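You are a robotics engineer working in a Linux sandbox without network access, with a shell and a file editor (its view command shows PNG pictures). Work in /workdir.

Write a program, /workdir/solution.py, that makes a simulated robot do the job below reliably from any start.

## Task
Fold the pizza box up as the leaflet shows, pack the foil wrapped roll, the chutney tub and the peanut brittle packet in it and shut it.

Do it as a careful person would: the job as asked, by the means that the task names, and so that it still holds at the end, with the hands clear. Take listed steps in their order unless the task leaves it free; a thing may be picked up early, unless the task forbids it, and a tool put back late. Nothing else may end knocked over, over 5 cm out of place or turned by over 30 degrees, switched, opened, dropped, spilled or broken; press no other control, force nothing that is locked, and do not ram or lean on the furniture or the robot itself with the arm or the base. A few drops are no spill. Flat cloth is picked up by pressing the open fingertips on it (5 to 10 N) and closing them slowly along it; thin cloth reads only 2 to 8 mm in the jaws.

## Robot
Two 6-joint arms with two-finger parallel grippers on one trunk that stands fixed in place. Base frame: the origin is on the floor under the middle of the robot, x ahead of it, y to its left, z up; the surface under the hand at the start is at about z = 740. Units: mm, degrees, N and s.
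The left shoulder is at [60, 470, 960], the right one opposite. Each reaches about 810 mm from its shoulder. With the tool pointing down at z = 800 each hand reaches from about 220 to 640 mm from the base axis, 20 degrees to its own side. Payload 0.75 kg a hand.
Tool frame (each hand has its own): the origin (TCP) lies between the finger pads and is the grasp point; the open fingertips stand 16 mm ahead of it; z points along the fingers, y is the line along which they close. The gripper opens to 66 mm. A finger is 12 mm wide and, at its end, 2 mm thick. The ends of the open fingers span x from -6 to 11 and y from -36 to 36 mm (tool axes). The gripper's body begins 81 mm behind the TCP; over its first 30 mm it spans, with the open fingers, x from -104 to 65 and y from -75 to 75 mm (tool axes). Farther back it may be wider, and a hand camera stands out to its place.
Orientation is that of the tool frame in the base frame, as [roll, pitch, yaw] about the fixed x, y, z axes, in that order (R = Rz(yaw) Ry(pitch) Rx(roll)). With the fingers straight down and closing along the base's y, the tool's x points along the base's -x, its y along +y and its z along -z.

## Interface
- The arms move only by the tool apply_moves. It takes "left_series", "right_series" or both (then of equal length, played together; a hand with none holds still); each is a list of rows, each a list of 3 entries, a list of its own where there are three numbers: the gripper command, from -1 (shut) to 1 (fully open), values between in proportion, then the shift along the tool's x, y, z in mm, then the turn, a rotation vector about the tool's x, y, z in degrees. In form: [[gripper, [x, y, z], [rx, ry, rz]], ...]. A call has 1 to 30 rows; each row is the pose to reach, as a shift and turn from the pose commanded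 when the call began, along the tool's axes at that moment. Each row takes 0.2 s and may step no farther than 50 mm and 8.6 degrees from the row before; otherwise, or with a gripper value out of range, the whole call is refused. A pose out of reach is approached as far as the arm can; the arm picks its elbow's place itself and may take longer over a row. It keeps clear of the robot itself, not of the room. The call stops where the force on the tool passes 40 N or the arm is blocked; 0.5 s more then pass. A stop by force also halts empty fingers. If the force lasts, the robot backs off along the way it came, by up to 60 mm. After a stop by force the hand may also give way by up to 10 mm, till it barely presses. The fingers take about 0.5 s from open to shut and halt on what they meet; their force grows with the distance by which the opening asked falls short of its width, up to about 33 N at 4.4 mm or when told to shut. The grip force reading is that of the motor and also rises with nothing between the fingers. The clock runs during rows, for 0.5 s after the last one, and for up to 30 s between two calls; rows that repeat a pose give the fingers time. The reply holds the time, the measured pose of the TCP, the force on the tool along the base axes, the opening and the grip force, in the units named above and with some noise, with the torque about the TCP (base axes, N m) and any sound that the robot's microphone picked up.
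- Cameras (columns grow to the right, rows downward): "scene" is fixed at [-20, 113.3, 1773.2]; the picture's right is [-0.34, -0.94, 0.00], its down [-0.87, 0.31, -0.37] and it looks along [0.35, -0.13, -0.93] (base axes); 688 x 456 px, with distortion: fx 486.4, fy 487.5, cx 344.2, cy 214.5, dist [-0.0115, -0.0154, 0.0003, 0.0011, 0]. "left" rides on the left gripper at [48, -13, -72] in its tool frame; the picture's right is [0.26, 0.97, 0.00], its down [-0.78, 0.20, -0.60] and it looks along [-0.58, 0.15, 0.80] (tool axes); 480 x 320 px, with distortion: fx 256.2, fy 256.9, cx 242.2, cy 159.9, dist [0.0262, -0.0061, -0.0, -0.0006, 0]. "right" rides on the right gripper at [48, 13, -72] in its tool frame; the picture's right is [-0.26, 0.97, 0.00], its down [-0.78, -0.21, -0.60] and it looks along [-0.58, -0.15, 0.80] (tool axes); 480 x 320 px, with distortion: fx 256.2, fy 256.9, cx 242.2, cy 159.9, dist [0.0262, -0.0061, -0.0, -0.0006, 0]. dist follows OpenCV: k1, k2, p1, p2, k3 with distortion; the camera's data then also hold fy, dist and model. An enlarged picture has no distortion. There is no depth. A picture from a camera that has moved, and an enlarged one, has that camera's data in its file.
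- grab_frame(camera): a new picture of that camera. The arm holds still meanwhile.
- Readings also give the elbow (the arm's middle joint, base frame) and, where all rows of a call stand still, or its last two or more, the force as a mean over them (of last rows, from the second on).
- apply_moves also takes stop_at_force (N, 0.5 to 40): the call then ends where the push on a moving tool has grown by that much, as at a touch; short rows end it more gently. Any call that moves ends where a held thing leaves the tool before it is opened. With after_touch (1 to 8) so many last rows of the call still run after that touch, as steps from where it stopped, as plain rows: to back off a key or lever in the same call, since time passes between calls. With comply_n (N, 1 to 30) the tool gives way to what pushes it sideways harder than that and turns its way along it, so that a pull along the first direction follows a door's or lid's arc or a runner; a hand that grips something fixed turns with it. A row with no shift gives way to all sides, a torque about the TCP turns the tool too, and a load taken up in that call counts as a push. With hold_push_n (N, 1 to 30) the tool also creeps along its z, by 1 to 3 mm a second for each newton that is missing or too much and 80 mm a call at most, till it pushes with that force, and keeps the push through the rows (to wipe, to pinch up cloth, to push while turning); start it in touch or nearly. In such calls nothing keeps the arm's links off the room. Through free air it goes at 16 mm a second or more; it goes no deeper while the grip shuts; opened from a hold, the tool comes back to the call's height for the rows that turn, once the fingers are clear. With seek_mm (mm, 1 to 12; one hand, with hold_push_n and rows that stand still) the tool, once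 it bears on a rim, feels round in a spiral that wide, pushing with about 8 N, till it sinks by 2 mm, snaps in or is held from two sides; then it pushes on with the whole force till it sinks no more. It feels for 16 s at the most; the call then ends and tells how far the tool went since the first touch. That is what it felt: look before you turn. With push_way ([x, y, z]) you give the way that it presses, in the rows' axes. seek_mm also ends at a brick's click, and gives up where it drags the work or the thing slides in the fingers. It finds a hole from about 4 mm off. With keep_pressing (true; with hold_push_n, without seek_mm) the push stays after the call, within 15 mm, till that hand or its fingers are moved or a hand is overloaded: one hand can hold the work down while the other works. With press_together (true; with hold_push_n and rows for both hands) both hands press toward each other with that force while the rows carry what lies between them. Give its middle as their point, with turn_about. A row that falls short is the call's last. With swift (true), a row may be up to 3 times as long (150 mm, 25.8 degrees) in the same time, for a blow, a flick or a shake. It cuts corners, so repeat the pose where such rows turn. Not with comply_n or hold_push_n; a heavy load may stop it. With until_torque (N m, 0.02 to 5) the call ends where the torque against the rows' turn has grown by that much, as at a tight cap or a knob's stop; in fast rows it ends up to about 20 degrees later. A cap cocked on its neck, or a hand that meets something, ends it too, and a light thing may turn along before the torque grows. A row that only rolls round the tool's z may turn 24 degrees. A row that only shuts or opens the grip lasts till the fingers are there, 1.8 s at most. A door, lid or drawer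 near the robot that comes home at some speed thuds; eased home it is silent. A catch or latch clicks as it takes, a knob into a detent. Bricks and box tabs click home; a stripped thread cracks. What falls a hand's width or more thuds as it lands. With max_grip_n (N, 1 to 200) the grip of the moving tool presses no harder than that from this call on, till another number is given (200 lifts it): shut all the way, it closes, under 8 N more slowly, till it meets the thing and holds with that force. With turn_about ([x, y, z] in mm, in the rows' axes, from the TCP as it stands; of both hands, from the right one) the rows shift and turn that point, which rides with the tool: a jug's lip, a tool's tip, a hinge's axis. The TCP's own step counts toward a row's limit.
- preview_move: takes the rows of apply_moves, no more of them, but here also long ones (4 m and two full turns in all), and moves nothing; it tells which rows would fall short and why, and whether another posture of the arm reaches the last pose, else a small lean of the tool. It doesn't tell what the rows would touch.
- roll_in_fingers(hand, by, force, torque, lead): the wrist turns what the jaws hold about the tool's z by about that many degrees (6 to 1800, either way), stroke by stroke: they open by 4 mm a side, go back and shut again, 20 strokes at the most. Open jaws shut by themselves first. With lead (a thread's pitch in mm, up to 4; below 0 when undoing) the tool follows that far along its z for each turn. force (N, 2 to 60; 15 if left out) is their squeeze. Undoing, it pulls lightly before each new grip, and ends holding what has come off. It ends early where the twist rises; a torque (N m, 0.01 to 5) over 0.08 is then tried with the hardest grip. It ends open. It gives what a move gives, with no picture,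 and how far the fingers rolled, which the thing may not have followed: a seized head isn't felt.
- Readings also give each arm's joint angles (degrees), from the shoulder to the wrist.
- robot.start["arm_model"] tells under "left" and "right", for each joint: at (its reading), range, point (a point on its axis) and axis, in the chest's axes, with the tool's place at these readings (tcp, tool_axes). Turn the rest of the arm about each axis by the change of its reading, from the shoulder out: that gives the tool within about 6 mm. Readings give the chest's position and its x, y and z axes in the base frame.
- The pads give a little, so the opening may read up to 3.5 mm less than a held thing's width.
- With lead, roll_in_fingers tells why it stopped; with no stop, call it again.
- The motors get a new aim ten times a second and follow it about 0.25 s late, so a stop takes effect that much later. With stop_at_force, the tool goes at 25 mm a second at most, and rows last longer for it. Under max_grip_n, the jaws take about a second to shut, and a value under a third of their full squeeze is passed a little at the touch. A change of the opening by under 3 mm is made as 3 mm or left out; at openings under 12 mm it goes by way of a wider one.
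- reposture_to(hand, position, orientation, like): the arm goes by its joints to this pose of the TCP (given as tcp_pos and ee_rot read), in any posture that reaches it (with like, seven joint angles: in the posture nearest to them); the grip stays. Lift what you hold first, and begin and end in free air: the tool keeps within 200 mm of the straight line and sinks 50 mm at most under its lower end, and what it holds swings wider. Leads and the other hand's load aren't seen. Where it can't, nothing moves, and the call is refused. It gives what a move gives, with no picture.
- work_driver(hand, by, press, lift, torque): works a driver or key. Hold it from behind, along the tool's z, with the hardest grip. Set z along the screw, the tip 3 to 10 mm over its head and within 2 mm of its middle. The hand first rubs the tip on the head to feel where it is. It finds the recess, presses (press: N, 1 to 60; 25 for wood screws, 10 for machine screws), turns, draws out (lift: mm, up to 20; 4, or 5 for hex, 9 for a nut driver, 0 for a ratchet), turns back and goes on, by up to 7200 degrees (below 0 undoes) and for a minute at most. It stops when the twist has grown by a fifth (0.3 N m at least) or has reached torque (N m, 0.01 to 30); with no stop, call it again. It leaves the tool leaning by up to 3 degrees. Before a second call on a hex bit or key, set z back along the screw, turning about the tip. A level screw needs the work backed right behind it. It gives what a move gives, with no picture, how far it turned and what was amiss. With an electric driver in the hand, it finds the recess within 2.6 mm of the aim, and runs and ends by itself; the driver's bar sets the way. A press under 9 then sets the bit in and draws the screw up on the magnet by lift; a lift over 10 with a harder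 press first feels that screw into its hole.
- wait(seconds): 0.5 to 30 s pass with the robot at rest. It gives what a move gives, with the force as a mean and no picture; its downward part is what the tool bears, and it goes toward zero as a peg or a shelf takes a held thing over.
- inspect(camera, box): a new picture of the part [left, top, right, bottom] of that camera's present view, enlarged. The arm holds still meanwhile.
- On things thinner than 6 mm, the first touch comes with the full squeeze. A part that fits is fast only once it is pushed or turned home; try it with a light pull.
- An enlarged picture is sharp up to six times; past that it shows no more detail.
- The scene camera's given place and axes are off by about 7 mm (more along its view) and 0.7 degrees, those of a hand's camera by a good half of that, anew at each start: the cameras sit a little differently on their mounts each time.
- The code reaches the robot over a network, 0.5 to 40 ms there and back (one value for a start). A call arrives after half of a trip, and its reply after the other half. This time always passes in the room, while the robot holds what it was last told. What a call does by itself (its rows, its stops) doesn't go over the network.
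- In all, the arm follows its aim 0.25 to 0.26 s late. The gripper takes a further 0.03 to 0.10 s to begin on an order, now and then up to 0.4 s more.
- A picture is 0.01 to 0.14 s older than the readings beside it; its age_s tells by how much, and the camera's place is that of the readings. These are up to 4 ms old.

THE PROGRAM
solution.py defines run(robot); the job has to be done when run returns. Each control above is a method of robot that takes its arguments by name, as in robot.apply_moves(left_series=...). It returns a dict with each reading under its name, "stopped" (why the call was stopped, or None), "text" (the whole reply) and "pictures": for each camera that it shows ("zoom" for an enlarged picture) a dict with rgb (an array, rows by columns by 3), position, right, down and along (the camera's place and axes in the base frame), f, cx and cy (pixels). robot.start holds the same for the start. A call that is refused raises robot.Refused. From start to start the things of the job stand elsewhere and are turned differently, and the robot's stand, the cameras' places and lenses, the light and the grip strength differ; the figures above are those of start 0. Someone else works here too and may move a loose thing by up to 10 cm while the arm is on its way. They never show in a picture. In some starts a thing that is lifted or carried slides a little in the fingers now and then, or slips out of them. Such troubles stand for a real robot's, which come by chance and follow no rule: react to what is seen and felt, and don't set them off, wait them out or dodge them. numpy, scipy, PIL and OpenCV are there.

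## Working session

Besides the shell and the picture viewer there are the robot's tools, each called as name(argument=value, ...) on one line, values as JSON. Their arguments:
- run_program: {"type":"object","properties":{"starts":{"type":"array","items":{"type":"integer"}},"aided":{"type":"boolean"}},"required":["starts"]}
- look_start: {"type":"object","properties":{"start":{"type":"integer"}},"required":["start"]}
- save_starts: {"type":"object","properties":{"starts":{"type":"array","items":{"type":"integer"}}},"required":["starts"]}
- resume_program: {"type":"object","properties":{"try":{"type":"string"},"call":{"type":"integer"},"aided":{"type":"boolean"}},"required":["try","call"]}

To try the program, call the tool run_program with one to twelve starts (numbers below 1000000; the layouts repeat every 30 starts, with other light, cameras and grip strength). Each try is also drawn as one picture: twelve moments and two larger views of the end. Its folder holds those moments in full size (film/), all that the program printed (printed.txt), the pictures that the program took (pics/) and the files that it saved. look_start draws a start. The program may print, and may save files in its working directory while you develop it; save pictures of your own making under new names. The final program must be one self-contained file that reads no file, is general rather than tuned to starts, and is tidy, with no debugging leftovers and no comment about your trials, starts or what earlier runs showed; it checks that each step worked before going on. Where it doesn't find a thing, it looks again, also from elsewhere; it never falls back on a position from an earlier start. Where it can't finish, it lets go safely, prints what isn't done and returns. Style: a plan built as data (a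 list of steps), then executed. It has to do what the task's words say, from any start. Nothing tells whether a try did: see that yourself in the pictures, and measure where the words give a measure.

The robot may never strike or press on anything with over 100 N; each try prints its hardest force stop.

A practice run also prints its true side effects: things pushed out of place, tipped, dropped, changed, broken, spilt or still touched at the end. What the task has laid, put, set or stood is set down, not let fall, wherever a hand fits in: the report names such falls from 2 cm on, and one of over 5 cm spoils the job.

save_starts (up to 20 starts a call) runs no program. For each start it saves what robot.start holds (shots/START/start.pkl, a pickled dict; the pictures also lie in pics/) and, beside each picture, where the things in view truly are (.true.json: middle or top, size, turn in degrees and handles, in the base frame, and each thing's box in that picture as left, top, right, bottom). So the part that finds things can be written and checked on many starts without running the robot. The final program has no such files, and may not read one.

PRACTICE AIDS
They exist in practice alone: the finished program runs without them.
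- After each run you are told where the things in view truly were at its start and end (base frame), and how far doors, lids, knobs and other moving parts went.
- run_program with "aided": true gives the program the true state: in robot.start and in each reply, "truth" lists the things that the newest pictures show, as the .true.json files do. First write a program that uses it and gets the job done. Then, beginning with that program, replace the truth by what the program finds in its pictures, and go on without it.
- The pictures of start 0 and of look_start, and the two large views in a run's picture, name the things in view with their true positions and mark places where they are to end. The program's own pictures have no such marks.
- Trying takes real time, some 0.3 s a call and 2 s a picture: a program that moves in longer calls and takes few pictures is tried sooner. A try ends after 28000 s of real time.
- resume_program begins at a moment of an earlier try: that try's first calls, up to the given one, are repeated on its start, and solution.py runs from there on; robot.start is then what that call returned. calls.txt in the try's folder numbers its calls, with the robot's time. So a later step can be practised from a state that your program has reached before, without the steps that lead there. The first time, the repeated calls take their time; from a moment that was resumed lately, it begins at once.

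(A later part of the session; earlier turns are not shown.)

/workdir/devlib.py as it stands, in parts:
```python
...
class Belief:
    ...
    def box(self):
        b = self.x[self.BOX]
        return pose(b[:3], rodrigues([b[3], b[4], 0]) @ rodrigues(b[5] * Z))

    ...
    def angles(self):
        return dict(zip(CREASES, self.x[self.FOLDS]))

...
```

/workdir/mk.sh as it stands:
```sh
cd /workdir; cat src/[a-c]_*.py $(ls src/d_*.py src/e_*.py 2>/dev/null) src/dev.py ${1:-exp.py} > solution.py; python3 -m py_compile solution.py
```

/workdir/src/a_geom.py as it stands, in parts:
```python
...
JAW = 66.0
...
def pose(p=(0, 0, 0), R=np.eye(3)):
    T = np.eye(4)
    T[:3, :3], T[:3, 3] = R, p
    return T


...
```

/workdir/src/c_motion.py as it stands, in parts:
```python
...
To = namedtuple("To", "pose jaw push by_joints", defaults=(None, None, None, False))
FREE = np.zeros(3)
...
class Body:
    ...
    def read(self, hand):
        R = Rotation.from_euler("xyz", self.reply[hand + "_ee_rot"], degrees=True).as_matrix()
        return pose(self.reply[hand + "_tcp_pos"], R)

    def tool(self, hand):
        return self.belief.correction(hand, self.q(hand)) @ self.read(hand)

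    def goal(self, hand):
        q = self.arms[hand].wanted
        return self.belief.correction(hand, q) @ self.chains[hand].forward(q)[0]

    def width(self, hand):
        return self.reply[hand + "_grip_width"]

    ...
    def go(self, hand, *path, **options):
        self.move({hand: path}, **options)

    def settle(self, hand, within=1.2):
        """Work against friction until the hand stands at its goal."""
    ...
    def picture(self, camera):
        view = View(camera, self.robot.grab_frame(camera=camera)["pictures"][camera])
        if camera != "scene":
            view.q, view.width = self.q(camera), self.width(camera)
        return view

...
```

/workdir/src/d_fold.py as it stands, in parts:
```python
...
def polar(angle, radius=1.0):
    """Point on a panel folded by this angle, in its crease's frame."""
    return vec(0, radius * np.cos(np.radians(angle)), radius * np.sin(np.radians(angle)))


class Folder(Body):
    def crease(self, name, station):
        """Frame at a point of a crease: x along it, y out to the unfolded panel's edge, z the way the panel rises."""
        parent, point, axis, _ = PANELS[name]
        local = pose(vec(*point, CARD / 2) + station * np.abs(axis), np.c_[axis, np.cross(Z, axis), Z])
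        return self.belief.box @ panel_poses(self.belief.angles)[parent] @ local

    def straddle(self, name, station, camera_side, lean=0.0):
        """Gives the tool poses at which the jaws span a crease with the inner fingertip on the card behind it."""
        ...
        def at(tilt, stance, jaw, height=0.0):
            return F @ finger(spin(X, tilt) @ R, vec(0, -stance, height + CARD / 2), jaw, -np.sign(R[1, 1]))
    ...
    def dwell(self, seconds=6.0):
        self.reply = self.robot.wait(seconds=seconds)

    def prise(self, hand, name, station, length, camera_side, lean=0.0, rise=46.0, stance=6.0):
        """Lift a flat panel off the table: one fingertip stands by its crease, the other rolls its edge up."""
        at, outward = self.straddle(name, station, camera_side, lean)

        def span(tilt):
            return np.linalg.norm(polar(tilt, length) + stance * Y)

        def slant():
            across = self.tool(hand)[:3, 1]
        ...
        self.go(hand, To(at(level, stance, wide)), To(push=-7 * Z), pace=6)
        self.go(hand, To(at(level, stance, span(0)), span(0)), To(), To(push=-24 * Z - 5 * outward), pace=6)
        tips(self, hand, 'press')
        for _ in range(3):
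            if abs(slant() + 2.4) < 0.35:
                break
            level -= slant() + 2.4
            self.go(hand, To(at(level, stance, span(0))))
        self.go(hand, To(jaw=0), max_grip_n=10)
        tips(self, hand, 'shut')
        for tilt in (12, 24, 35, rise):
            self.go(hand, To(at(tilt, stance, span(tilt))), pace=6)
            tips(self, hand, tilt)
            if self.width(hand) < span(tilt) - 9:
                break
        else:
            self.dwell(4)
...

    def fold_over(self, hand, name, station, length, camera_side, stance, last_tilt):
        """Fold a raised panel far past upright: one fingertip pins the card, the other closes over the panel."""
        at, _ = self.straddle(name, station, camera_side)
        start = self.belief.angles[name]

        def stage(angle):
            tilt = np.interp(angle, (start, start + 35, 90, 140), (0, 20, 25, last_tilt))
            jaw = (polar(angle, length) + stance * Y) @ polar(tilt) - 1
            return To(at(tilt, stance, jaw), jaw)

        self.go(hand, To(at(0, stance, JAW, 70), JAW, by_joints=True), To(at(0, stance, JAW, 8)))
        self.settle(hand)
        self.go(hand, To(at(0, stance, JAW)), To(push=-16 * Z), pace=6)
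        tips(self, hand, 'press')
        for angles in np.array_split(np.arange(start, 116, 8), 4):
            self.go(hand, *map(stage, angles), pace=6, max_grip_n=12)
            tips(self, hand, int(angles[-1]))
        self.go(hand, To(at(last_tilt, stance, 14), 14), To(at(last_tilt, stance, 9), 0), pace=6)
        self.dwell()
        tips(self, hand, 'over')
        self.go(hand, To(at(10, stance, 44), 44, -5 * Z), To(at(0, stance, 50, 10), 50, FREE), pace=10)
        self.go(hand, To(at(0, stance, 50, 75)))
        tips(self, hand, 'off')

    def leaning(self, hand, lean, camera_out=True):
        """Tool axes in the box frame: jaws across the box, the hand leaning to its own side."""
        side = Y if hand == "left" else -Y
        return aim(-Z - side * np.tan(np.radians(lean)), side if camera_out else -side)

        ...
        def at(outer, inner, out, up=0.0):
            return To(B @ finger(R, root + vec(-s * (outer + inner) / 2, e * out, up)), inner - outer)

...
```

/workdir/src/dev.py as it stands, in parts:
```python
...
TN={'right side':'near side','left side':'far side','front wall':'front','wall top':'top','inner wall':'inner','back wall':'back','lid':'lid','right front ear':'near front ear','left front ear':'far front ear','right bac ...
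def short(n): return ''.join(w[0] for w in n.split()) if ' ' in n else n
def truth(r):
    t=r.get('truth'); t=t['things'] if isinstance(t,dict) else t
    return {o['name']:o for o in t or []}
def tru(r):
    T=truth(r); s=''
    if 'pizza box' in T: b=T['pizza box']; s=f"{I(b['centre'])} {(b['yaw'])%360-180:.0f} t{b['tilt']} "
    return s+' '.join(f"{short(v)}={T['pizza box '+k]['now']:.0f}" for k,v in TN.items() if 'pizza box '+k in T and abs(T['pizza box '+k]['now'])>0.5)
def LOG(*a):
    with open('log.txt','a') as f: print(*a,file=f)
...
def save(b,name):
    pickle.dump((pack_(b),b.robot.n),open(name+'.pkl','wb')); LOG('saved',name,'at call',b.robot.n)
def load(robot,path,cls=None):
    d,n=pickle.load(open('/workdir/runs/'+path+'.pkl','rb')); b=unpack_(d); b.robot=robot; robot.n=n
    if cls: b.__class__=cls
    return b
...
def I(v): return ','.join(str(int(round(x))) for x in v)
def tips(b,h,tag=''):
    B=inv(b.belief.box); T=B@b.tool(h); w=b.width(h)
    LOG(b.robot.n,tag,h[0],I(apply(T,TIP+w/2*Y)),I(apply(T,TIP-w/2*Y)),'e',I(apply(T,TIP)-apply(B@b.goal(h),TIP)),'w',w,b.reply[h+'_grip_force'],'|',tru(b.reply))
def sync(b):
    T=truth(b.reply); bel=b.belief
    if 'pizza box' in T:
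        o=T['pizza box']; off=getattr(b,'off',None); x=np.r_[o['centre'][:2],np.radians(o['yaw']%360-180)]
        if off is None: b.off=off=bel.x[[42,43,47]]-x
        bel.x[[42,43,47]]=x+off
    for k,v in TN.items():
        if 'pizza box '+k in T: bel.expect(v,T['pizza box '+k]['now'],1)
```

resume_program(try="015_start28", call=21, aided=true)

```text
start 28: the program ran to its end; ended at 129 s after 50 calls; force stops 0; side effects: none; picture: runs/030_start28/film.png
truly, at the start (base frame, mm): pizza box middle [367.0, -97.0, 741.0], turned -177.0 degrees; foil wrapped roll middle [512.0, 101.0, 752.0], turned -179.0 degrees; pizza box inside top [367.0, -99.0, 743.0], turned -177.0 degrees; chutney tub middle [312.0, 158.0, 752.0], turned 116.0 degrees; peanut brittle packet middle [435.0, 197.0, 749.0], turned -162.0 degrees; pizza box right side middle [260.0, -103.0, 741.0], turned to -0.0 degrees (shut 90.0, open 0.0); pizza box back wall middle [374.0, -209.0, 741.0], turned to -0.0 degrees (shut 90.0, open 0.0); pizza box right back ear middle [267.0, -215.0, 741.0], turned to 0.0 degrees (shut 90.0, open 0.0); pizza box front wall middle [361.0, 15.0, 741.0], turned to -0.0 degrees (shut 90.0, open 0.0); pizza box left side middle [474.0, -91.0, 741.0], turned to -0.0 degrees (shut 90.0, open 0.0); pizza box right front ear middle [254.0, 9.0, 741.0], turned to -0.0 degrees (shut 90.0, open 0.0); pizza box wall top middle [359.0, 44.0, 741.0], turned to -0.0 degrees (shut 90.0, open 0.0); pizza box left back ear middle [480.0, -202.0, 741.0], turned to 0.0 degrees (shut 90.0, open 0.0); pizza box inner wall middle [357.0, 73.0, 741.0], turned to -0.0 degrees (shut 90.0, open 0.0); pizza box lid middle [380.0, -316.0, 741.0],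 turned to 0.0 degrees (shut 90.0, open 0.0); pizza box left front ear middle [467.0, 22.0, 741.0], turned to -0.0 degrees (shut 90.0, open 0.0)
truly, at the end (base frame, mm): pizza box middle [375.0, -91.0, 742.0], turned -178.0 degrees; foil wrapped roll middle [512.0, 101.0, 752.0], turned -179.0 degrees; pizza box inside top [375.0, -93.0, 743.0], turned -178.0 degrees; chutney tub middle [312.0, 158.0, 752.0], turned 116.0 degrees; peanut brittle packet middle [435.0, 197.0, 749.0], turned -162.0 degrees; pizza box left side middle [482.0, -87.0, 744.0], turned to 6.5 degrees (shut 90.0, open 0.0); pizza box left back ear middle [486.0, -198.0, 744.0], turned to 0.2 degrees (shut 90.0, open 0.0); pizza box back wall middle [379.0, -203.0, 742.0], turned to -0.0 degrees (shut 90.0, open 0.0); pizza box left front ear middle [477.0, 26.0, 744.0], turned to 0.1 degrees (shut 90.0, open 0.0); pizza box front wall middle [370.0, 21.0, 742.0], turned to 0.4 degrees (shut 90.0, open 0.0); pizza box left lid wing middle [480.0, -310.0, 742.0], turned to 0.2 degrees (shut 90.0, open 0.0); pizza box wall top middle [369.0, 50.0, 742.0], turned to -0.1 degrees (shut 90.0, open 0.0); pizza box right side middle [268.0, -95.0, 745.0], turned to 7.8 degrees (shut 90.0, open 0.0); pizza box lid middle [383.0, -310.0, 741.0], turned to 0.0 degrees (shut 90.0, open 0.0); pizza box right back ear middle [272.0, -207.0, 745.0], turned to 0.0 degrees (shut 90.0, open 0.0); pizza box inner wall middle [368.0, 79.0, 742.0], turned to -0.0 degrees (shut 90.0, open 0.0)
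truly, parts that move: pizza box right side turns from 90 (shut) to 0 (open) degrees: -0 at the start, -0 to 15.5 on the way, 7.8 at the end; pizza box back wall turns from 90 (shut) to 0 (open) degrees: -0 at the start, -0 to 0.1 on the way, -0 at the end; pizza box right back ear turns from 90 (shut) to 0 (open) degrees: 0 at the start, 0 to 0.1 on the way, 0 at the end; pizza box front wall turns from 90 (shut) to 0 (open) degrees: -0 at the start, -0 to 0.4 on the way, 0.4 at the end; pizza box left side turns from 90 (shut) to 0 (open) degrees: -0 at the start, -0 to 15.9 on the way, 6.5 at the end; pizza box right front ear turns from 90 (shut) to 0 (open) degrees: -0 at the start, -0 to -0 on the way, 0 at the end; pizza box wall top turns from 90 (shut) to 0 (open) degrees: -0 at the start, -0.1 to -0 on the way, -0.1 at the end; pizza box left back ear turns from 90 (shut) to 0 (open) degrees: 0 at the start, 0 to 0.2 on the way, 0.2 at the end
```

```bash
cd /workdir && cat $(ls -d runs/* | tail -1)/log.txt | cut -c1-200
```

```text
27 press r -132,-2,-1 -76,-1,1 e 0,-2,-1 w 56.1 0.0 | 367,-97,741 3 t0 
28 shut r -131,-1,-1 -76,-1,1 e 0,-1,-1 w 54.8 9.2 | 367,-97,741 3 t0 
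29 12 r -130,-1,13 -77,-1,2 e 0,-1,-2 w 54.4 9.2 | 367,-97,741 3 t0 ns=16
30 24 r -121,-1,20 -81,-1,2 e 0,-1,-3 w 44.7 0.0 | 367,-97,741 3 t0 ns=8
32 off r -139,-2,63 -76,-2,63 e 1,-2,0 w 63.6 0.0 | 374,-96,741 3 t0 ns=8
36 press r -133,-1,1 -70,-1,1 e -1,-1,-2 w 63.6 0.1 | 374,-96,741 3 t0 ns=8
37 31 r -129,0,16 -71,0,2 e -3,0,-1 w 60.1 0.1 | 374,-95,741 3 t0 ns=8
38 63 r -118,0,21 -73,0,2 e -5,0,-1 w 48.5 0.0 | 371,-95,741 3 t0 ns=8
39 87 r -105,2,17 -74,2,2 e -6,2,-1 w 34.0 0.1 | 371,-93,741 3 t0 ns=8
40 111 r -91,2,12 -75,2,2 e -8,2,0 w 18.9 0.0 | 371,-92,741 3 t0 ns=8
42 over r -77,1,2 -77,1,2 e -6,1,-3 w 0.0 25.8 | 372,-92,741 3 t0 ns=8
44 off r -121,1,77 -70,1,77 e -3,1,-1 w 50.8 0.1 | 382,-90,741 3 t0 ns=8
48 press r 76,-40,2 133,-41,-1 e 1,0,-1 w 56.7 0.1 | 382,-90,741 3 t0 ns=8
50 shut r 76,-40,2 132,-40,-1 e 0,0,-1 w 56.3 9.3 | 382,-90,741 3 t0 ns=8
51 12 r 75,-40,2 130,-41,13 e 0,-1,-1 w 55.6 9.1 | 381,-90,741 2 t0 ns=8 fs=16
52 24 r 79,-41,2 113,-41,17 e -5,-1,-5 w 37.6 0.1 | 379,-90,741 2 t0 ns=8 fs=9
54 off r 74,-36,64 138,-36,64 e -3,4,1 w 64.0 0.0 | 378,-90,742 3 t0 ns=8 fs=9
62 press r 68,-39,2 132,-40,2 e -1,0,-1 w 64.0 0.1 | 378,-91,742 2 t0 ns=8
63 32 r 68,-40,2 127,-40,16 e 0,0,-1 w 60.5 0.0 | 378,-91,741 2 t0 ns=8 fs=6
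64 64 r 70,-40,2 115,-40,20 e 2,0,-1 w 48.7 0.1 | 380,-90,741 2 t0 ns=8 fs=6
65 88 r 72,-40,2 102,-41,16 e 4,-1,-1 w 33.2 0.0 | 383,-90,741 2 t0 ns=8 fs=6
66 112 r 72,-41,2 86,-42,10 e 4,-2,-1 w 16.4 0.1 | 382,-91,741 2 t0 ns=8 fs=6
68 over r 70,-42,2 70,-42,2 e -1,-2,-3 w 0.0 0.1 | 381,-91,741 2 t0 ns=8 fs=6
70 off r 67,-39,80 118,-39,81 e 0,1,3 w 50.6 0.0 | 375,-91,742 2 t0 ns=8 fs=6
saved sides at call 71
```

```bash
cd /workdir && for r in 014 018 019 020 021; do echo == $r; grep -v "TEXT\|saved" runs/${r}_start28/log.txt | cut -c1-170 | sed 's/| box.*t0/|/; s/  */ /g' | grep " r \|tip" | head -24; done
```

```text
== 014
25 55 r + [81.7 3. 1.6] - [136.4 2.6 -1.4] F [-12.1 -9.8 16.7] w 54.8 0.2 | 
26 shut r + [87.9 2.8 1.2] - [136.2 2.5 -1.5] F [ 2.5 1. 16.2] w 48.3 9.2 | 
27 -2 r + [87.7 3. 1.3] - [136. 2.6 0.9] F [16. 12.1 5.5] w 48.3 9.2 | fs=3
28 0 r + [87.3 2.7 1.6] - [135.6 2.4 2.9] F [15.1 10.7 5.4] w 48.3 9.8 | fs=5
29 2 r + [86.9 2.6 1.7] - [135.1 2.2 4.8] F [16.4 10.8 3.6] w 48.3 9.0 | fs=7
30 4 r + [86.9 2.7 1.6] - [135. 2.2 6.2] F [13.7 9.9 5. ] w 48.3 9.2 | fs=9
31 6 r + [86.9 2.8 1.8] - [134.8 2.4 8.1] F [13.9 9.9 4.7] w 48.3 8.9 | fs=11
32 8 r + [86.9 2.6 1.7] - [134.5 2.1 9.6] F [13.8 10. 5.4] w 48.3 8.8 | fs=13
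33 10 r + [86.9 2.6 2. ] - [134.2 2.2 11.6] F [13.3 9.8 4.7] w 48.3 9.4 | fs=14
34 15 r + [86.7 2.8 1.9] - [133.1 2.4 15.4] F [10.8 8.7 6.3] w 48.3 9.0 | fs=19
35 20 r + [86.7 2.6 2.1] - [131.7 2.1 19.6] F [11.1 8.6 6.6] w 48.3 9.1 | fs=24
36 25 r + [87.4 2.5 2.7] - [130. 2. 23.8] F [8.7 7.1 6.1] w 47.5 9.2 | fs=29
37 30 r + [87.3 2.6 2.6] - [127.9 2.1 27.2] F [7.6 6.3 6.2] w 47.5 9.2 | fs=34
38 40 r + [87.4 2.7 3.9] - [122.5 1.9 34.6] F [5.3 2.4 5.6] w 46.6 9.7 | fs=44
41 open r + [82.5 3. 3. ] - [131.6 2.4 45.7] F [ 0.5 -0. 0.3] w 65.1 0.0 | fs=17
42 off r + [57.7 1.3 56.4] - [108. 1.5 98.7] F [ 8. 10.3 -6.6] w 65.7 0.0 | fs=17
44 wait r + [57.7 1.3 56.4] - [108. 1.5 98.7] F [ 8. 10.3 -6.6] w 65.7 0.0 | fs=17
== 018
28 10 r [-33.6 -38.1 1.7] [ 32.3 -37.8 1.8] e [-0.7 2. -0.2] w 65.9 0.0 | 
29 60 r [-31.7 -37.8 1.7] [ 28.6 -37.5 1.7] e [-1.6 2.4 -0.3] w 60.3 1.0 | 
30 54 r [-29.4 -37.4 1.8] [ 25. -37.2 1.8] e [-2.2 2.7 -0.2] w 54.4 0.3 | 
31 48 r [-26.2 -37.5 1.9] [ 22.3 -37.1 1.8] e [-1.9 2.7 -0.1] w 48.5 0.8 | 
32 20 r [-26. -37.5 1.8] [ 22.3 -37.1 1.7] e [-1.8 2.7 -0.2] w 48.3 0.1 | 
33 42 r [-22. -37.7 1.8] [ 20.6 -37.4 1.7] e [-0.7 2.4 -0.2] w 42.6 0.2 | 
34 36 r [-18.4 -37.8 1.8] [ 17.9 -37.7 1.8] e [-0.2 2.3 -0.2] w 36.3 2.9 | 
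35 30 r [-15.8 -37.5 1.7] [ 15.5 -37.4 1.6] e [-0.1 2.5 -0.3] w 31.3 2.7 | 
36 36 r [-17.7 -37.5 1.8] [ 18. -37.3 1.7] e [ 0.1 2.6 -0.2] w 35.7 0.0 | 
37 42 r [-20.7 -37.5 1.8] [ 20.9 -37.2 1.7] e [ 0.1 2.6 -0.2] w 41.6 0.0 | 
42 x r [ 72.9 -38.2 1.5] [138.4 -38. -1.2] e [-1.4 1.9 -0.8] w 65.5 0.0 | 
43 62 r [ 73.5 -38.1 1.6] [136.5 -37.9 -1. ] e [-2. 2. -0.7] w 63.0 4.6 | 
44 59 r [ 74. -38.3 1.7] [136.1 -37.9 -1.1] e [-1.9 1.9 -0.7] w 62.2 9.3 | 
45 56 r [ 76. -38.4 1.6] [135. -38.1 -0.9] e [-1.5 1.8 -0.6] w 59.0 9.4 | 
46 53 r [ 78.5 -38.5 1.7] [134.3 -38.2 -0.6] e [-0.6 1.7 -0.4] w 55.9 8.4 | fs=1
47 50 r [ 80.5 -38.8 1.7] [132.8 -38.5 -0.3] e [-0.4 1.4 -0.3] w 52.3 8.1 | fs=1
48 47 r [ 81.5 -39.4 1.5] [131.6 -39.2 -0.5] e [-0.4 0.7 -0.5] w 50.2 9.3 | fs=1
49 44 r [ 83.2 -39.6 1.5] [130.1 -39.4 -0.5] e [-0.3 0.5 -0.5] w 47.0 9.9 | fs=1
50 41 r [ 84.8 -39.7 1.5] [129.2 -39.5 -0.3] e [-0. 0.4 -0.4] w 44.5 11.0 | fs=2
51 38 r [ 86.1 -39.7 1.6] [127.8 -39.6 -0.1] e [-0. 0.3 -0.2] w 41.8 10.9 | fs=2 fbe=1
== 019
== 020
28 touch r [ 74.2 -39.4 1.6] [140.1 -39.1 -1.2] e [-0.1 0.8 -1.4] w 65.9 0.0 | 
29 press r [ 75.6 -40.5 1.5] [132.8 -40.5 -1.2] e [ 0.5 -0.4 -1.5] w 57.3 0.9 | 
30 tilt r [ 75.3 -40.5 1.6] [132.5 -40.6 -1.2] e [ 0.1 -0.6 -1.6] w 57.3 0.6 | 
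31 tilt r [ 75. -40.8 1.4] [132.2 -41. -0.8] e [-0.1 -0.9 -1.7] w 57.3 1.1 | fs=1
32 shut r [ 74.7 -40.8 1.5] [131.6 -41.1 -0.6] e [-0.6 -1. -1.5] w 56.9 8.7 | fs=1
33 5 r [ 74.5 -41.1 1.6] [131. -41.4 5.9] e [-0.9 -1.2 -1.5] w 56.7 8.1 | fs=8
34 12 r [ 74.5 -41.1 1.8] [129.7 -41.4 13. ] e [-1. -1.2 -1.3] w 56.3 9.1 | fs=16
35 20 r [ 74.7 -41.1 2.1] [127. -41.3 20.9] e [-1. -1.2 -0.9] w 55.6 8.9 | fs=26
36 28 r [ 79.5 -41.8 2.6] [113.1 -42. 19.9] e [-3.9 -1.9 -4.7] w 37.8 0.0 | fs=10
37 36 r [ 85.1 -43. 3.7] [ 96.9 -43. 11.9] e [ -7. -3. -11.3] w 14.3 0.1 | fs=10
38 52.0 r [ 86.2 -46.2 3.6] [ 86.2 -46.2 3.6] e [ -6. -6.2 -20.6] w 0.0 3.3 | fs=10
39 off r [ 69. -41.5 72.5] [134.9 -41.5 72.5] e [ 0.2 -1.5 -0.3] w 65.9 0.0 | fs=10
46 touch r [-140.5 -21. -1.4] [-74.8 -21.4 1.3] e [-0.4 -1.2 -1.7] w 65.7 0.0 | fs=10
47 press r [-132. -19.8 -1. ] [-75.8 -20. 1.4] e [-0.2 0.1 -1.4] w 56.3 0.0 | fs=10
48 shut r [-131. -19.4 -1.2] [-75.6 -19.5 1.4] e [ 0.4 0.6 -1.5] w 55.4 9.1 | fs=10
49 5 r [-130.8 -19.4 6.4] [-75.8 -19.6 1.8] e [ 0.4 0.5 -1.2] w 55.2 8.0 | ns=8 fs=10
50 12 r [-129.8 -19.2 12.7] [-75.9 -19.4 1.6] e [ 0.2 0.7 -1.5] w 55.0 7.9 | ns=16 fs=10
51 20 r [-126.8 -19. 19.7] [-78.2 -18.9 2.1] e [-0.6 1.1 -1.5] w 51.7 6.5 | ns=24 fs=10
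52 28 r [-122.4 -18.3 24.8] [-79.5 -18.2 2.5] e [-0.8 1.7 -2.3] w 48.3 8.4 | ns=30 fs=10
53 36 r [-116.5 -17.6 30.7] [-77.7 -17.6 3.3] e [ 0.8 2.4 -2.1] w 47.5 9.4 | ns=37 fs=10
54 52.0 r [-106.7 -17.6 40.3] [-77. -17.5 3.7] e [ 0.4 2.5 -2.2] w 47.2 9.7 | ns=53 fs=10
55 off r [-91.6 -18.1 19. ] [-91.6 -18.1 19. ] e [-0.4 0.3 -0.3] w 0.0 26.1 | ns=22 fs=10
== 021
60 40.0 r [-126.6 -63.2 17.9] [-60.7 -62.7 17.2] e [-5.5 -1. -1.3] w 65.9 0.0 | ns=26 fs=10
61 60.0 r [-120.1 -63.3 28.1] [-54.2 -62. 26.6] e [-12.2 -0.6 -3.1] w 65.9 0.5 | ns=39 fs=10
62 off r [-139.2 -63.4 75.6] [-73.3 -63.1 75.2] e [-1.8 -1.3 1.3] w 65.9 0.0 | ns=23 fs=10
64 55.0 r [-119.8 -62.3 27.3] [-53.9 -61.2 26.3] e [-8.2 0.3 -1.2] w 65.9 0.0 | ns=41 fs=10
65 90.0 r [-95.8 -59.6 37.9] [-29.9 -58.3 36.5] e [-12.9 3.1 -0.7] w 65.9 0.1 | ns=71 fs=10
66 off r [-124.3 -61.1 94.3] [-58.4 -61.1 93.9] e [-1.3 0.9 -1.1] w 65.9 0.0 | ns=33 fs=10
68 75.0 r [-104.2 -61.1 36.9] [-38.3 -60. 35.7] e [-8.3 1.4 0.5] w 65.9 0.0 | ns=64 fs=10
69 115.0 r [-76.1 -59.2 36.4] [-10.3 -58.5 35.2] e [-8.9 3.2 0.8] w 65.9 0.3 | ns=100 fs=10
70 off r [-104.2 -59.8 107.7] [-38.3 -60. 107.5] e [-0.3 2.1 1.8] w 65.9 0.0 | ns=48 fs=10
72 95.0 r [-86.6 -61.2 38.9] [-20.7 -60.4 37.9] e [-6.9 1.2 0.5] w 65.9 0.0 | ns=85 fs=10
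73 140.0 r [-60.1 -60.2 29.9] [ 5.8 -59.8 29.1] e [-5.7 2. 3.6] w 65.9 0.1 | ns=129 fs=10
74 off r [-85.3 -62.3 108.9] [-19.5 -62.2 108.3] e [-0.9 -0.3 1. ] w 65.9 0.1 | ns=64 fs=10
76 75.0 r [ 37.1 -69.3 36.5] [103. -70.8 36.6] e [ 7.1 -8.1 0.7] w 65.9 0.5 | ns=64 fs=54 front=1
77 140.0 r [ -0. -65.9 34.6] [ 65.9 -67.1 36.1] e [11.5 -4.5 9.4] w 65.9 0.0 | ns=64 fs=102 front=1
78 off r [ 18.9 -62.6 107. ] [ 84.8 -62.7 106.5] e [ 0.3 -0.7 -0.8] w 65.9 0.0 | ns=64 fs=50 front=1
81 r [ 28.1 -58.6 107. ] [ 94. -55.3 106.5] e [ 0.3 -0.6 -0.8] w 65.9 0.0 | ns=64 fs=50 front=1
```

```bash
cd /workdir && python3 - <<'E'
s=open('src/d_fold.py').read()
a=s.index("        self.go(hand, To(jaw=0), max_grip_n=10)"); b=s.index("    def fold_over")
s=s[:a]+'''        self.go(hand, To(jaw=0), max_grip_n=grip)
        tips(self, hand, 'shut')
        for tilt in tilts:
            self.go(hand, To(at(tilt, stance, span(tilt))), pace=6)
            tips(self, hand, tilt)
            if self.width(hand) < span(tilt) - 9:
                self.arms[hand].jaw, held = self.width(hand), False
                break
        else:
            self.dwell(4)
            self.go(hand, To(at(20, stance, span(20))), pace=10)
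            self.arms[hand].jaw, held = self.width(hand), True
            self.go(hand, To(at(20, stance, wide), wide), To())
        self.go(hand, To(push=FREE), To(pose(10 * Z) @ self.goal(hand)), pace=8)
        self.go(hand, To(at(0, stance, JAW, 60), JAW))
        tips(self, hand, 'off')
        return held

'''+s[b:]
s=s.replace("lean=0.0, rise=46.0, stance=6.0):","lean=0.0, tilts=(12, 24, 35, 46), stance=6.0, grip=10):")
open('src/d_fold.py','w').write(s)
E
cat > exp.py <<'E'
def main(robot):
    b=load(robot,'015_start28/cal',Folder); bel=b.belief; h='right'
    b.go('left',To(pose(100*Y)@b.goal('left')))
    def look(): b.picture('scene'); sync(b)
    sync(b); T=(14,20,26,34,46)
    for name,st,L,cs,kw in (('near side',0,50.5,-Y,{}),('far side',-40,50.5,-Y,dict(grip=16)),('near wing',-235,42.6,-Y,dict(stance=0)),('far wing',-235,42.6,-Y,dict(grip=7)),('flap',0,43,-X,dict(stance=-3))):
        LOG(name,kw)
        ok=b.prise(h,name,st,L,cs,tilts=T,**kw); look()
        if not ok: b.prise(h,name,st,L,cs,tilts=T,**kw); look()
    save(b,'prised')
E
sh mk.sh; python3 - <<'E'
s=open('/workdir/src/dev.py').read()
s=s.replace("""def tru(r):
    T=truth(r); s=''""","""LASTA={}
def tru(r):
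    T=truth(r); s=''""").replace("""    return s+' '.join(f"{short(v)}={T['pizza box '+k]['now']:.0f}" for k,v in TN.items() if 'pizza box '+k in T and abs(T['pizza box '+k]['now'])>0.5)""","""    for k,v in TN.items():
        if 'pizza box '+k in T and abs(T['pizza box '+k]['now']-LASTA.get(v,0))>1.5: LASTA[v]=T['pizza box '+k]['now']; s+=f"{short(v)}={LASTA[v]:.0f} "
    return s""")
s=s.replace("""s=f"{I(b['centre'])} {(b['yaw'])%360-180:.0f} t{b['tilt']} \"""","""s=f"{I(b['centre'])} {(b['yaw'])%360-180:.0f} t{b['tilt']} "
    if s==LASTA.get('box'): s=''
    else: LASTA['box']=s""")
open('/workdir/src/dev.py','w').write(s)
E
sh mk.sh
```

```text
(no output)
```

resume_program(try="015_start28", call=21, aided=true)

```text
start 28: the program ran to its end; ended at 197 s after 98 calls; force stops 0; side effects: none; picture: runs/031_start28/film.png
truly, at the start (base frame, mm): pizza box middle [367.0, -97.0, 741.0], turned -177.0 degrees; foil wrapped roll middle [512.0, 101.0, 752.0], turned -179.0 degrees; pizza box inside top [367.0, -99.0, 743.0], turned -177.0 degrees; chutney tub middle [312.0, 158.0, 752.0], turned 116.0 degrees; peanut brittle packet middle [435.0, 197.0, 749.0], turned -162.0 degrees; pizza box right side middle [260.0, -103.0, 741.0], turned to -0.0 degrees (shut 90.0, open 0.0); pizza box back wall middle [374.0, -209.0, 741.0], turned to -0.0 degrees (shut 90.0, open 0.0); pizza box right back ear middle [267.0, -215.0, 741.0], turned to 0.0 degrees (shut 90.0, open 0.0); pizza box front wall middle [361.0, 15.0, 741.0], turned to -0.0 degrees (shut 90.0, open 0.0); pizza box left side middle [474.0, -91.0, 741.0], turned to -0.0 degrees (shut 90.0, open 0.0); pizza box right front ear middle [254.0, 9.0, 741.0],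 turned to -0.0 degrees (shut 90.0, open 0.0); pizza box wall top middle [359.0, 44.0, 741.0], turned to -0.0 degrees (shut 90.0, open 0.0); pizza box left back ear middle [480.0, -202.0, 741.0], turned to 0.0 degrees (shut 90.0, open 0.0); pizza box inner wall middle [357.0, 73.0, 741.0], turned to -0.0 degrees (shut 90.0, open 0.0); pizza box lid middle [380.0, -316.0, 741.0], turned to 0.0 degrees (shut 90.0, open 0.0); pizza box left front ear middle [467.0, 22.0, 741.0], turned to -0.0 degrees (shut 90.0, open 0.0)
truly, at the end (base frame, mm): pizza box middle [338.0, -97.0, 742.0], turned -178.0 degrees; foil wrapped roll middle [512.0, 101.0, 752.0], turned -179.0 degrees; pizza box inside top [338.0, -99.0, 743.0], turned -178.0 degrees; chutney tub middle [312.0, 158.0, 752.0], turned 116.0 degrees; peanut brittle packet middle [435.0, 197.0, 749.0], turned -162.0 degrees; pizza box left lid wing middle [442.0, -316.0, 748.0], turned to 18.3 degrees (shut 90.0, open 0.0); pizza box lid middle [346.0, -317.0, 741.0], turned to 0.0 degrees (shut 90.0, open 0.0); pizza box lid flap middle [350.0, -419.0, 742.0], turned to 0.3 degrees (shut 90.0, open 0.0); pizza box left back ear middle [449.0, -205.0, 742.0], turned to 0.2 degrees (shut 90.0, open 0.0); pizza box back wall middle [342.0, -210.0, 742.0], turned to -0.0 degrees (shut 90.0, open 0.0); pizza box right lid wing middle [250.0, -324.0, 742.0], turned to 0.0 degrees (shut 90.0, open 0.0); pizza box right back ear middle [237.0, -213.0, 751.0], turned to 0.0 degrees (shut 90.0, open 0.0); pizza box left side middle [445.0, -93.0, 742.0], turned to 0.7 degrees (shut 90.0, open 0.0); pizza box right side middle [233.0, -101.0, 751.0], turned to 22.0 degrees (shut 90.0, open 0.0); pizza box inner wall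 middle [332.0, 72.0, 742.0], turned to -0.0 degrees (shut 90.0, open 0.0); pizza box left front ear middle [441.0, 19.0, 742.0], turned to 0.4 degrees (shut 90.0, open 0.0)
truly, parts that move: pizza box right side turns from 90 (shut) to 0 (open) degrees: -0 at the start, -0 to 47.9 on the way, 22 at the end; pizza box back wall turns from 90 (shut) to 0 (open) degrees: -0 at the start, -0.1 to 0.2 on the way, -0 at the end; pizza box right back ear turns from 90 (shut) to 0 (open) degrees: 0 at the start, 0 to 0.1 on the way, 0 at the end; pizza box front wall turns from 90 (shut) to 0 (open) degrees: -0 at the start, -0 to 0.4 on the way, 0.3 at the end; pizza box left side turns from 90 (shut) to 0 (open) degrees: -0 at the start, -0 to 16.5 on the way, 0.7 at the end; pizza box right front ear turns from 90 (shut) to 0 (open) degrees: -0 at the start, -0.1 to -0 on the way, -0.1 at the end; pizza box wall top turns from 90 (shut) to 0 (open) degrees: -0 at the start, -0.1 to -0 on the way, -0.1 at the end; pizza box left back ear turns from 90 (shut) to 0 (open) degrees: 0 at the start, 0 to 0.2 on the way, 0.2 at the end
```

```bash
cd /workdir && cat $(ls -d runs/* | tail -1)/log.txt | cut -c1-200
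```

```text
near side {}
30 press r -134,-1,-1 -78,-1,1 e -2,-1,-2 w 56.1 0.0 | 365,-96,741 4 t0 
31 shut r -133,-1,-1 -78,-1,1 e -2,-1,-2 w 54.6 9.3 | 
32 14 r -131,-1,14 -78,-1,2 e -2,-1,-2 w 54.0 8.7 | ns=18 
33 20 r -129,-1,20 -78,-1,2 e -2,-1,-2 w 53.5 7.8 | ns=24 
34 26 r -126,-1,25 -78,-1,2 e -1,-1,-1 w 53.1 8.6 | ns=31 
35 34 r -122,-1,30 -81,0,2 e -3,-1,-2 w 49.8 8.1 | 366,-96,741 4 t0 ns=38 
36 46 r -115,0,37 -82,1,3 e -4,0,-3 w 47.9 9.6 | 366,-95,741 3 t0 ns=48 
41 off r -142,0,60 -78,0,60 e -2,0,-3 w 63.6 0.0 | 371,-95,741 3 t0 ns=22 
far side {'grip': 16}
47 press r 75,-40,2 133,-40,-1 e 0,0,-1 w 57.8 7.6 | 372,-95,741 2 t0 
49 shut r 81,-41,2 123,-42,0 e -2,-2,-1 w 42.2 13.5 | 362,-97,741 2 t0 
50 14 r 79,-42,4 121,-42,13 e -3,-2,-1 w 42.2 16.4 | fs=16 
52 off r 73,-39,63 139,-38,63 e -2,1,1 w 65.7 0.0 | 360,-97,741 2 t0 fs=0 
60 press r 75,-44,2 131,-44,-1 e 0,-3,-1 w 56.3 0.0 | 359,-97,741 2 t0 
62 shut r 82,-46,2 122,-46,0 e -2,-6,-1 w 39.7 13.5 | 351,-98,741 1 t0 fs=2 
63 14 r 81,-46,2 115,-46,10 e -5,-6,-4 w 35.1 0.1 | 349,-98,742 1 t0 fs=0 
65 off r 75,-40,65 141,-40,65 e 0,0,2 w 65.7 0.1 | 349,-98,741 1 t0 
near wing {'stance': 0}
71 press r -120,-235,7 -76,-235,9 e 0,0,6 w 43.7 0.1 | 
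72 shut r -94,-233,7 -94,-233,7 e 4,2,5 w 0.0 12.2 | 
73 14 r -95,-234,14 -95,-234,14 e 3,1,6 w 0.0 12.4 | 
75 off r -141,-233,73 -75,-233,73 e 2,2,10 w 65.9 0.0 | 
84 press r -118,-234,6 -76,-234,8 e 2,1,5 w 42.0 0.1 | 
85 shut r -95,-234,6 -95,-234,6 e 3,2,4 w 0.0 26.4 | 
86 14 r -93,-234,11 -93,-234,11 e 5,1,3 w 0.0 25.8 | 
88 off r -140,-230,68 -74,-231,69 e 3,5,6 w 65.9 0.0 | 
far wing {'grip': 7}
96 press r 74,-234,2 122,-234,0 e 2,1,-1 w 47.7 0.0 | 349,-98,742 1 t0 
98 shut r 74,-234,2 121,-234,0 e 2,1,-1 w 47.0 6.4 | 
99 14 r 70,-235,2 115,-235,13 e -2,0,-1 w 46.4 4.1 | 346,-98,742 1 t0 fw=18 
100 20 r 76,-235,3 87,-235,7 e -12,0,-6 w 11.8 0.0 | 347,-98,742 1 t0 fw=2 
102 off r 75,-233,65 141,-233,65 e 4,2,2 w 65.9 0.1 | 
111 press r 71,-237,2 120,-237,0 e 0,-2,-1 w 48.9 0.0 | 346,-98,742 1 t0 
112 shut r 71,-237,2 117,-237,0 e -1,-2,-1 w 46.4 9.2 | 
113 14 r 68,-237,2 112,-238,13 e -5,-3,-1 w 45.8 7.2 | 344,-98,742 0 t0 fw=19 
114 20 r 67,-238,3 110,-238,17 e -5,-3,-1 w 45.4 5.6 | fw=25 
115 26 r 67,-238,3 108,-238,21 e -5,-3,-1 w 44.9 4.1 | 343,-97,742 0 t0 fw=31 
116 34 r 63,-237,3 100,-238,25 e -10,-2,-2 w 43.3 4.8 | 340,-96,742 0 t0 fw=37 
117 46 r 64,-237,4 93,-237,31 e -9,-2,-2 w 40.1 6.9 | 339,-95,742 -1 t0 fw=46 
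STOP 119 stopped in row 6 (right hand): the held thing left the tool; the commanded pose is now the measured one
Traceback (most recent call last):
  File "solution.py", line 874, in run
  File "solution.py", line 909, in main
  File "solution.py", line 716, in prise
  File "solution.py", line 631, in go
  File "solution.py", line 628, in move
<run_path>.Trouble: stopped in row 6 (right hand): the held thing left the tool; the commanded pose is now the measured one
```

```bash
cd /workdir
python3 - <<'E'
s=open('src/d_fold.py').read()
a=s.index("    def prise("); b=s.index("    def leaning")
s=s[:a]+'''    def stand_astride(self, hand, at, outward, stance, length):
        """Pin the card behind a crease with one fingertip, the other just off the table beyond the panel's edge."""
        def slant():
            across = self.tool(hand)[:3, 1]
            return np.degrees(np.arcsin(across[2] * np.sign(across @ outward)))

        level, wide = -2.4, min(JAW, length + stance + 7)
        self.go(hand, To(at(level, stance, wide, 70), wide, by_joints=True), To(at(level, stance, wide, 8)))
        self.settle(hand)
        self.go(hand, To(at(level, stance, wide)), To(push=-7 * Z), pace=6)
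        self.go(hand, To(at(level, stance, length + stance), length + stance), To(), To(push=-PUSH * Z - INWARD * outward), pace=6)
        for _ in range(3):
            if abs(slant() + 2.4) < 0.35:
                break
            level -= slant() + 2.4
            self.go(hand, To(at(level, stance, length + stance)))
        tips(self, hand, 'press')
        return level

    def fold_flat_panel(self, hand, name, station, length, camera_side, stance, last_tilt, lean=0.0, lifts=(15, 26)):
        """Ratchet a panel's edge off the table, then close the jaws over it till it lies far past upright."""
        at, outward = self.straddle(name, station, camera_side, lean)
        level = self.stand_astride(hand, at, outward, stance, length)

        def stage(angle, tilt, squeeze=5.0):
            jaw = (polar(angle, length) + stance * Y) @ polar(tilt)
            return To(at(tilt, stance, jaw - min(squeeze, 1.5)), min(JAW, jaw - squeeze))

        def carried(tilt):
            return tilt + np.degrees(np.arcsin(stance / length * np.sin(np.radians(tilt))))

        rest = self.belief.angles[name]
        for tilt in lifts:
            self.go(hand, stage(rest, level), To(), To(), max_grip_n=10)
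            tips(self, hand, 'grip')
            self.go(hand, stage(rest + carried(tilt), tilt), pace=6)
            tips(self, hand, tilt)
            self.dwell(3)
            tips(self, hand, 'held')
            self.go(hand, stage(rest + carried(8), 8), stage(rest, 4, -4), stage(rest, level, -4), pace=8)
            rest = 0.6 * (rest + carried(tilt) - 12)
            tips(self, hand, 'back')
        if last_tilt:
            self.go(hand, stage(rest, level), To(), To())
            for angle, tilt in ((rest + carried(20), 20), (rest + carried(35) + 8, 35), (95, 35), (120, last_tilt)):
                self.go(hand, stage(angle, tilt), pace=5)
                tips(self, hand, int(angle))
            self.go(hand, To(at(last_tilt, stance, 7), 0), max_grip_n=25)
            self.dwell()
            tips(self, hand, 'over')
            self.arms[hand].jaw = self.width(hand)
            self.go(hand, To(at(10, stance, 40), 40), pace=8)
        self.go(hand, To(push=FREE), To(pose(10 * Z) @ self.goal(hand)), pace=8)
        self.go(hand, To(pose(65 * Z) @ self.goal(hand)))
        tips(self, hand, 'off')

'''+s[b:]
s=s.replace("class Folder(Body):","PUSH, INWARD = 22, 3\n\n\nclass Folder(Body):")
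open('src/d_fold.py','w').write(s)
E
cat > exp.py <<'E'
def main(robot):
    b=load(robot,'015_start28/cal',Folder); bel=b.belief; h='right'
    b.go('left',To(pose(100*Y)@b.goal('left')))
    def look(): b.picture('scene'); sync(b)
    look()
    for name,st,L,cs,d,t in (('near side',0,50.5,-Y,9,42),('near wing',-235,42.6,-Y,16,45),('far side',-40,50.5,-Y,9,42),('far wing',-235,42.6,-Y,16,45),('flap',0,43,-X,16,45)):
        LOG(name)
        try: b.fold_flat_panel(h,name,st,L,cs,d,t)
        except Trouble as e: b.go(h,To(jaw=66),To(pose(60*Z)@b.goal(h)))
        look()
    save(b,'flat')
E
sh mk.sh
```

```text
(no output)
```

resume_program(try="015_start28", call=21, aided=true)

```text
start 28: the program ran to its end; ended at 265 s after 124 calls; force stops 2, the hardest at 40 N; side effects: none; picture: runs/032_start28/film.png
truly, at the start (base frame, mm): pizza box middle [367.0, -97.0, 741.0], turned -177.0 degrees; foil wrapped roll middle [512.0, 101.0, 752.0], turned -179.0 degrees; pizza box inside top [367.0, -99.0, 743.0], turned -177.0 degrees; chutney tub middle [312.0, 158.0, 752.0], turned 116.0 degrees; peanut brittle packet middle [435.0, 197.0, 749.0], turned -162.0 degrees; pizza box right side middle [260.0, -103.0, 741.0], turned to -0.0 degrees (shut 90.0, open 0.0); pizza box back wall middle [374.0, -209.0, 741.0], turned to -0.0 degrees (shut 90.0, open 0.0); pizza box right back ear middle [267.0, -215.0, 741.0], turned to 0.0 degrees (shut 90.0, open 0.0); pizza box front wall middle [361.0, 15.0, 741.0], turned to -0.0 degrees (shut 90.0, open 0.0); pizza box left side middle [474.0, -91.0, 741.0], turned to -0.0 degrees (shut 90.0, open 0.0); pizza box right front ear middle [254.0, 9.0, 741.0], turned to -0.0 degrees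 (shut 90.0, open 0.0); pizza box wall top middle [359.0, 44.0, 741.0], turned to -0.0 degrees (shut 90.0, open 0.0); pizza box left back ear middle [480.0, -202.0, 741.0], turned to 0.0 degrees (shut 90.0, open 0.0); pizza box inner wall middle [357.0, 73.0, 741.0], turned to -0.0 degrees (shut 90.0, open 0.0); pizza box lid middle [380.0, -316.0, 741.0], turned to 0.0 degrees (shut 90.0, open 0.0); pizza box left front ear middle [467.0, 22.0, 741.0], turned to -0.0 degrees (shut 90.0, open 0.0)
truly, at the end (base frame, mm): pizza box middle [374.0, -67.0, 741.0], turned -177.0 degrees; foil wrapped roll middle [515.0, 107.0, 752.0], turned 177.0 degrees; pizza box inside top [374.0, -68.0, 743.0], turned -177.0 degrees; chutney tub middle [312.0, 158.0, 752.0], turned 116.0 degrees; peanut brittle packet middle [435.0, 197.0, 749.0], turned -162.0 degrees; pizza box lid flap middle [390.0, -384.0, 754.0], turned to 36.6 degrees (shut 90.0, open 0.0); pizza box lid middle [385.0, -286.0, 741.0], turned to 0.0 degrees (shut 90.0, open 0.0); pizza box left lid wing middle [481.0, -284.0, 745.0], turned to 10.4 degrees (shut 90.0, open 0.0); pizza box right lid wing middle [289.0, -294.0, 745.0], turned to 10.6 degrees (shut 90.0, open 0.0); pizza box back wall middle [379.0, -179.0, 741.0], turned to -0.0 degrees (shut 90.0, open 0.0); pizza box left back ear middle [484.0, -173.0, 752.0], turned to 0.1 degrees (shut 90.0, open 0.0); pizza box right back ear middle [275.0, -184.0, 753.0], turned to 0.0 degrees (shut 90.0, open 0.0); pizza box inner wall middle [365.0, 103.0, 742.0], turned to -0.0 degrees (shut 90.0, open 0.0); pizza box wall top middle [367.0, 74.0, 742.0], turned to -0.0 degrees (shut 90.0, open 0.0); pizza box left side middle [479.0, -61.0, 752.0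], turned to 25.0 degrees (shut 90.0, open 0.0); pizza box right side middle [270.0, -72.0, 753.0], turned to 27.5 degrees (shut 90.0, open 0.0)
truly, parts that move: pizza box right side turns from 90 (shut) to 0 (open) degrees: -0 at the start, -0 to 60.4 on the way, 27.5 at the end; pizza box back wall turns from 90 (shut) to 0 (open) degrees: -0 at the start, -0.2 to 0.3 on the way, -0 at the end; pizza box right back ear turns from 90 (shut) to 0 (open) degrees: 0 at the start, 0 to 0 on the way, 0 at the end; pizza box front wall turns from 90 (shut) to 0 (open) degrees: -0 at the start, -0 to 0.4 on the way, 0.4 at the end; pizza box left side turns from 90 (shut) to 0 (open) degrees: -0 at the start, -0 to 55.6 on the way, 25 at the end; pizza box right front ear turns from 90 (shut) to 0 (open) degrees: -0 at the start, -0 to -0 on the way, 0 at the end; pizza box wall top turns from 90 (shut) to 0 (open) degrees: -0 at the start, -0 to -0 on the way, -0 at the end; pizza box left back ear turns from 90 (shut) to 0 (open) degrees: 0 at the start, 0 to 0.1 on the way, 0.1 at the end
```

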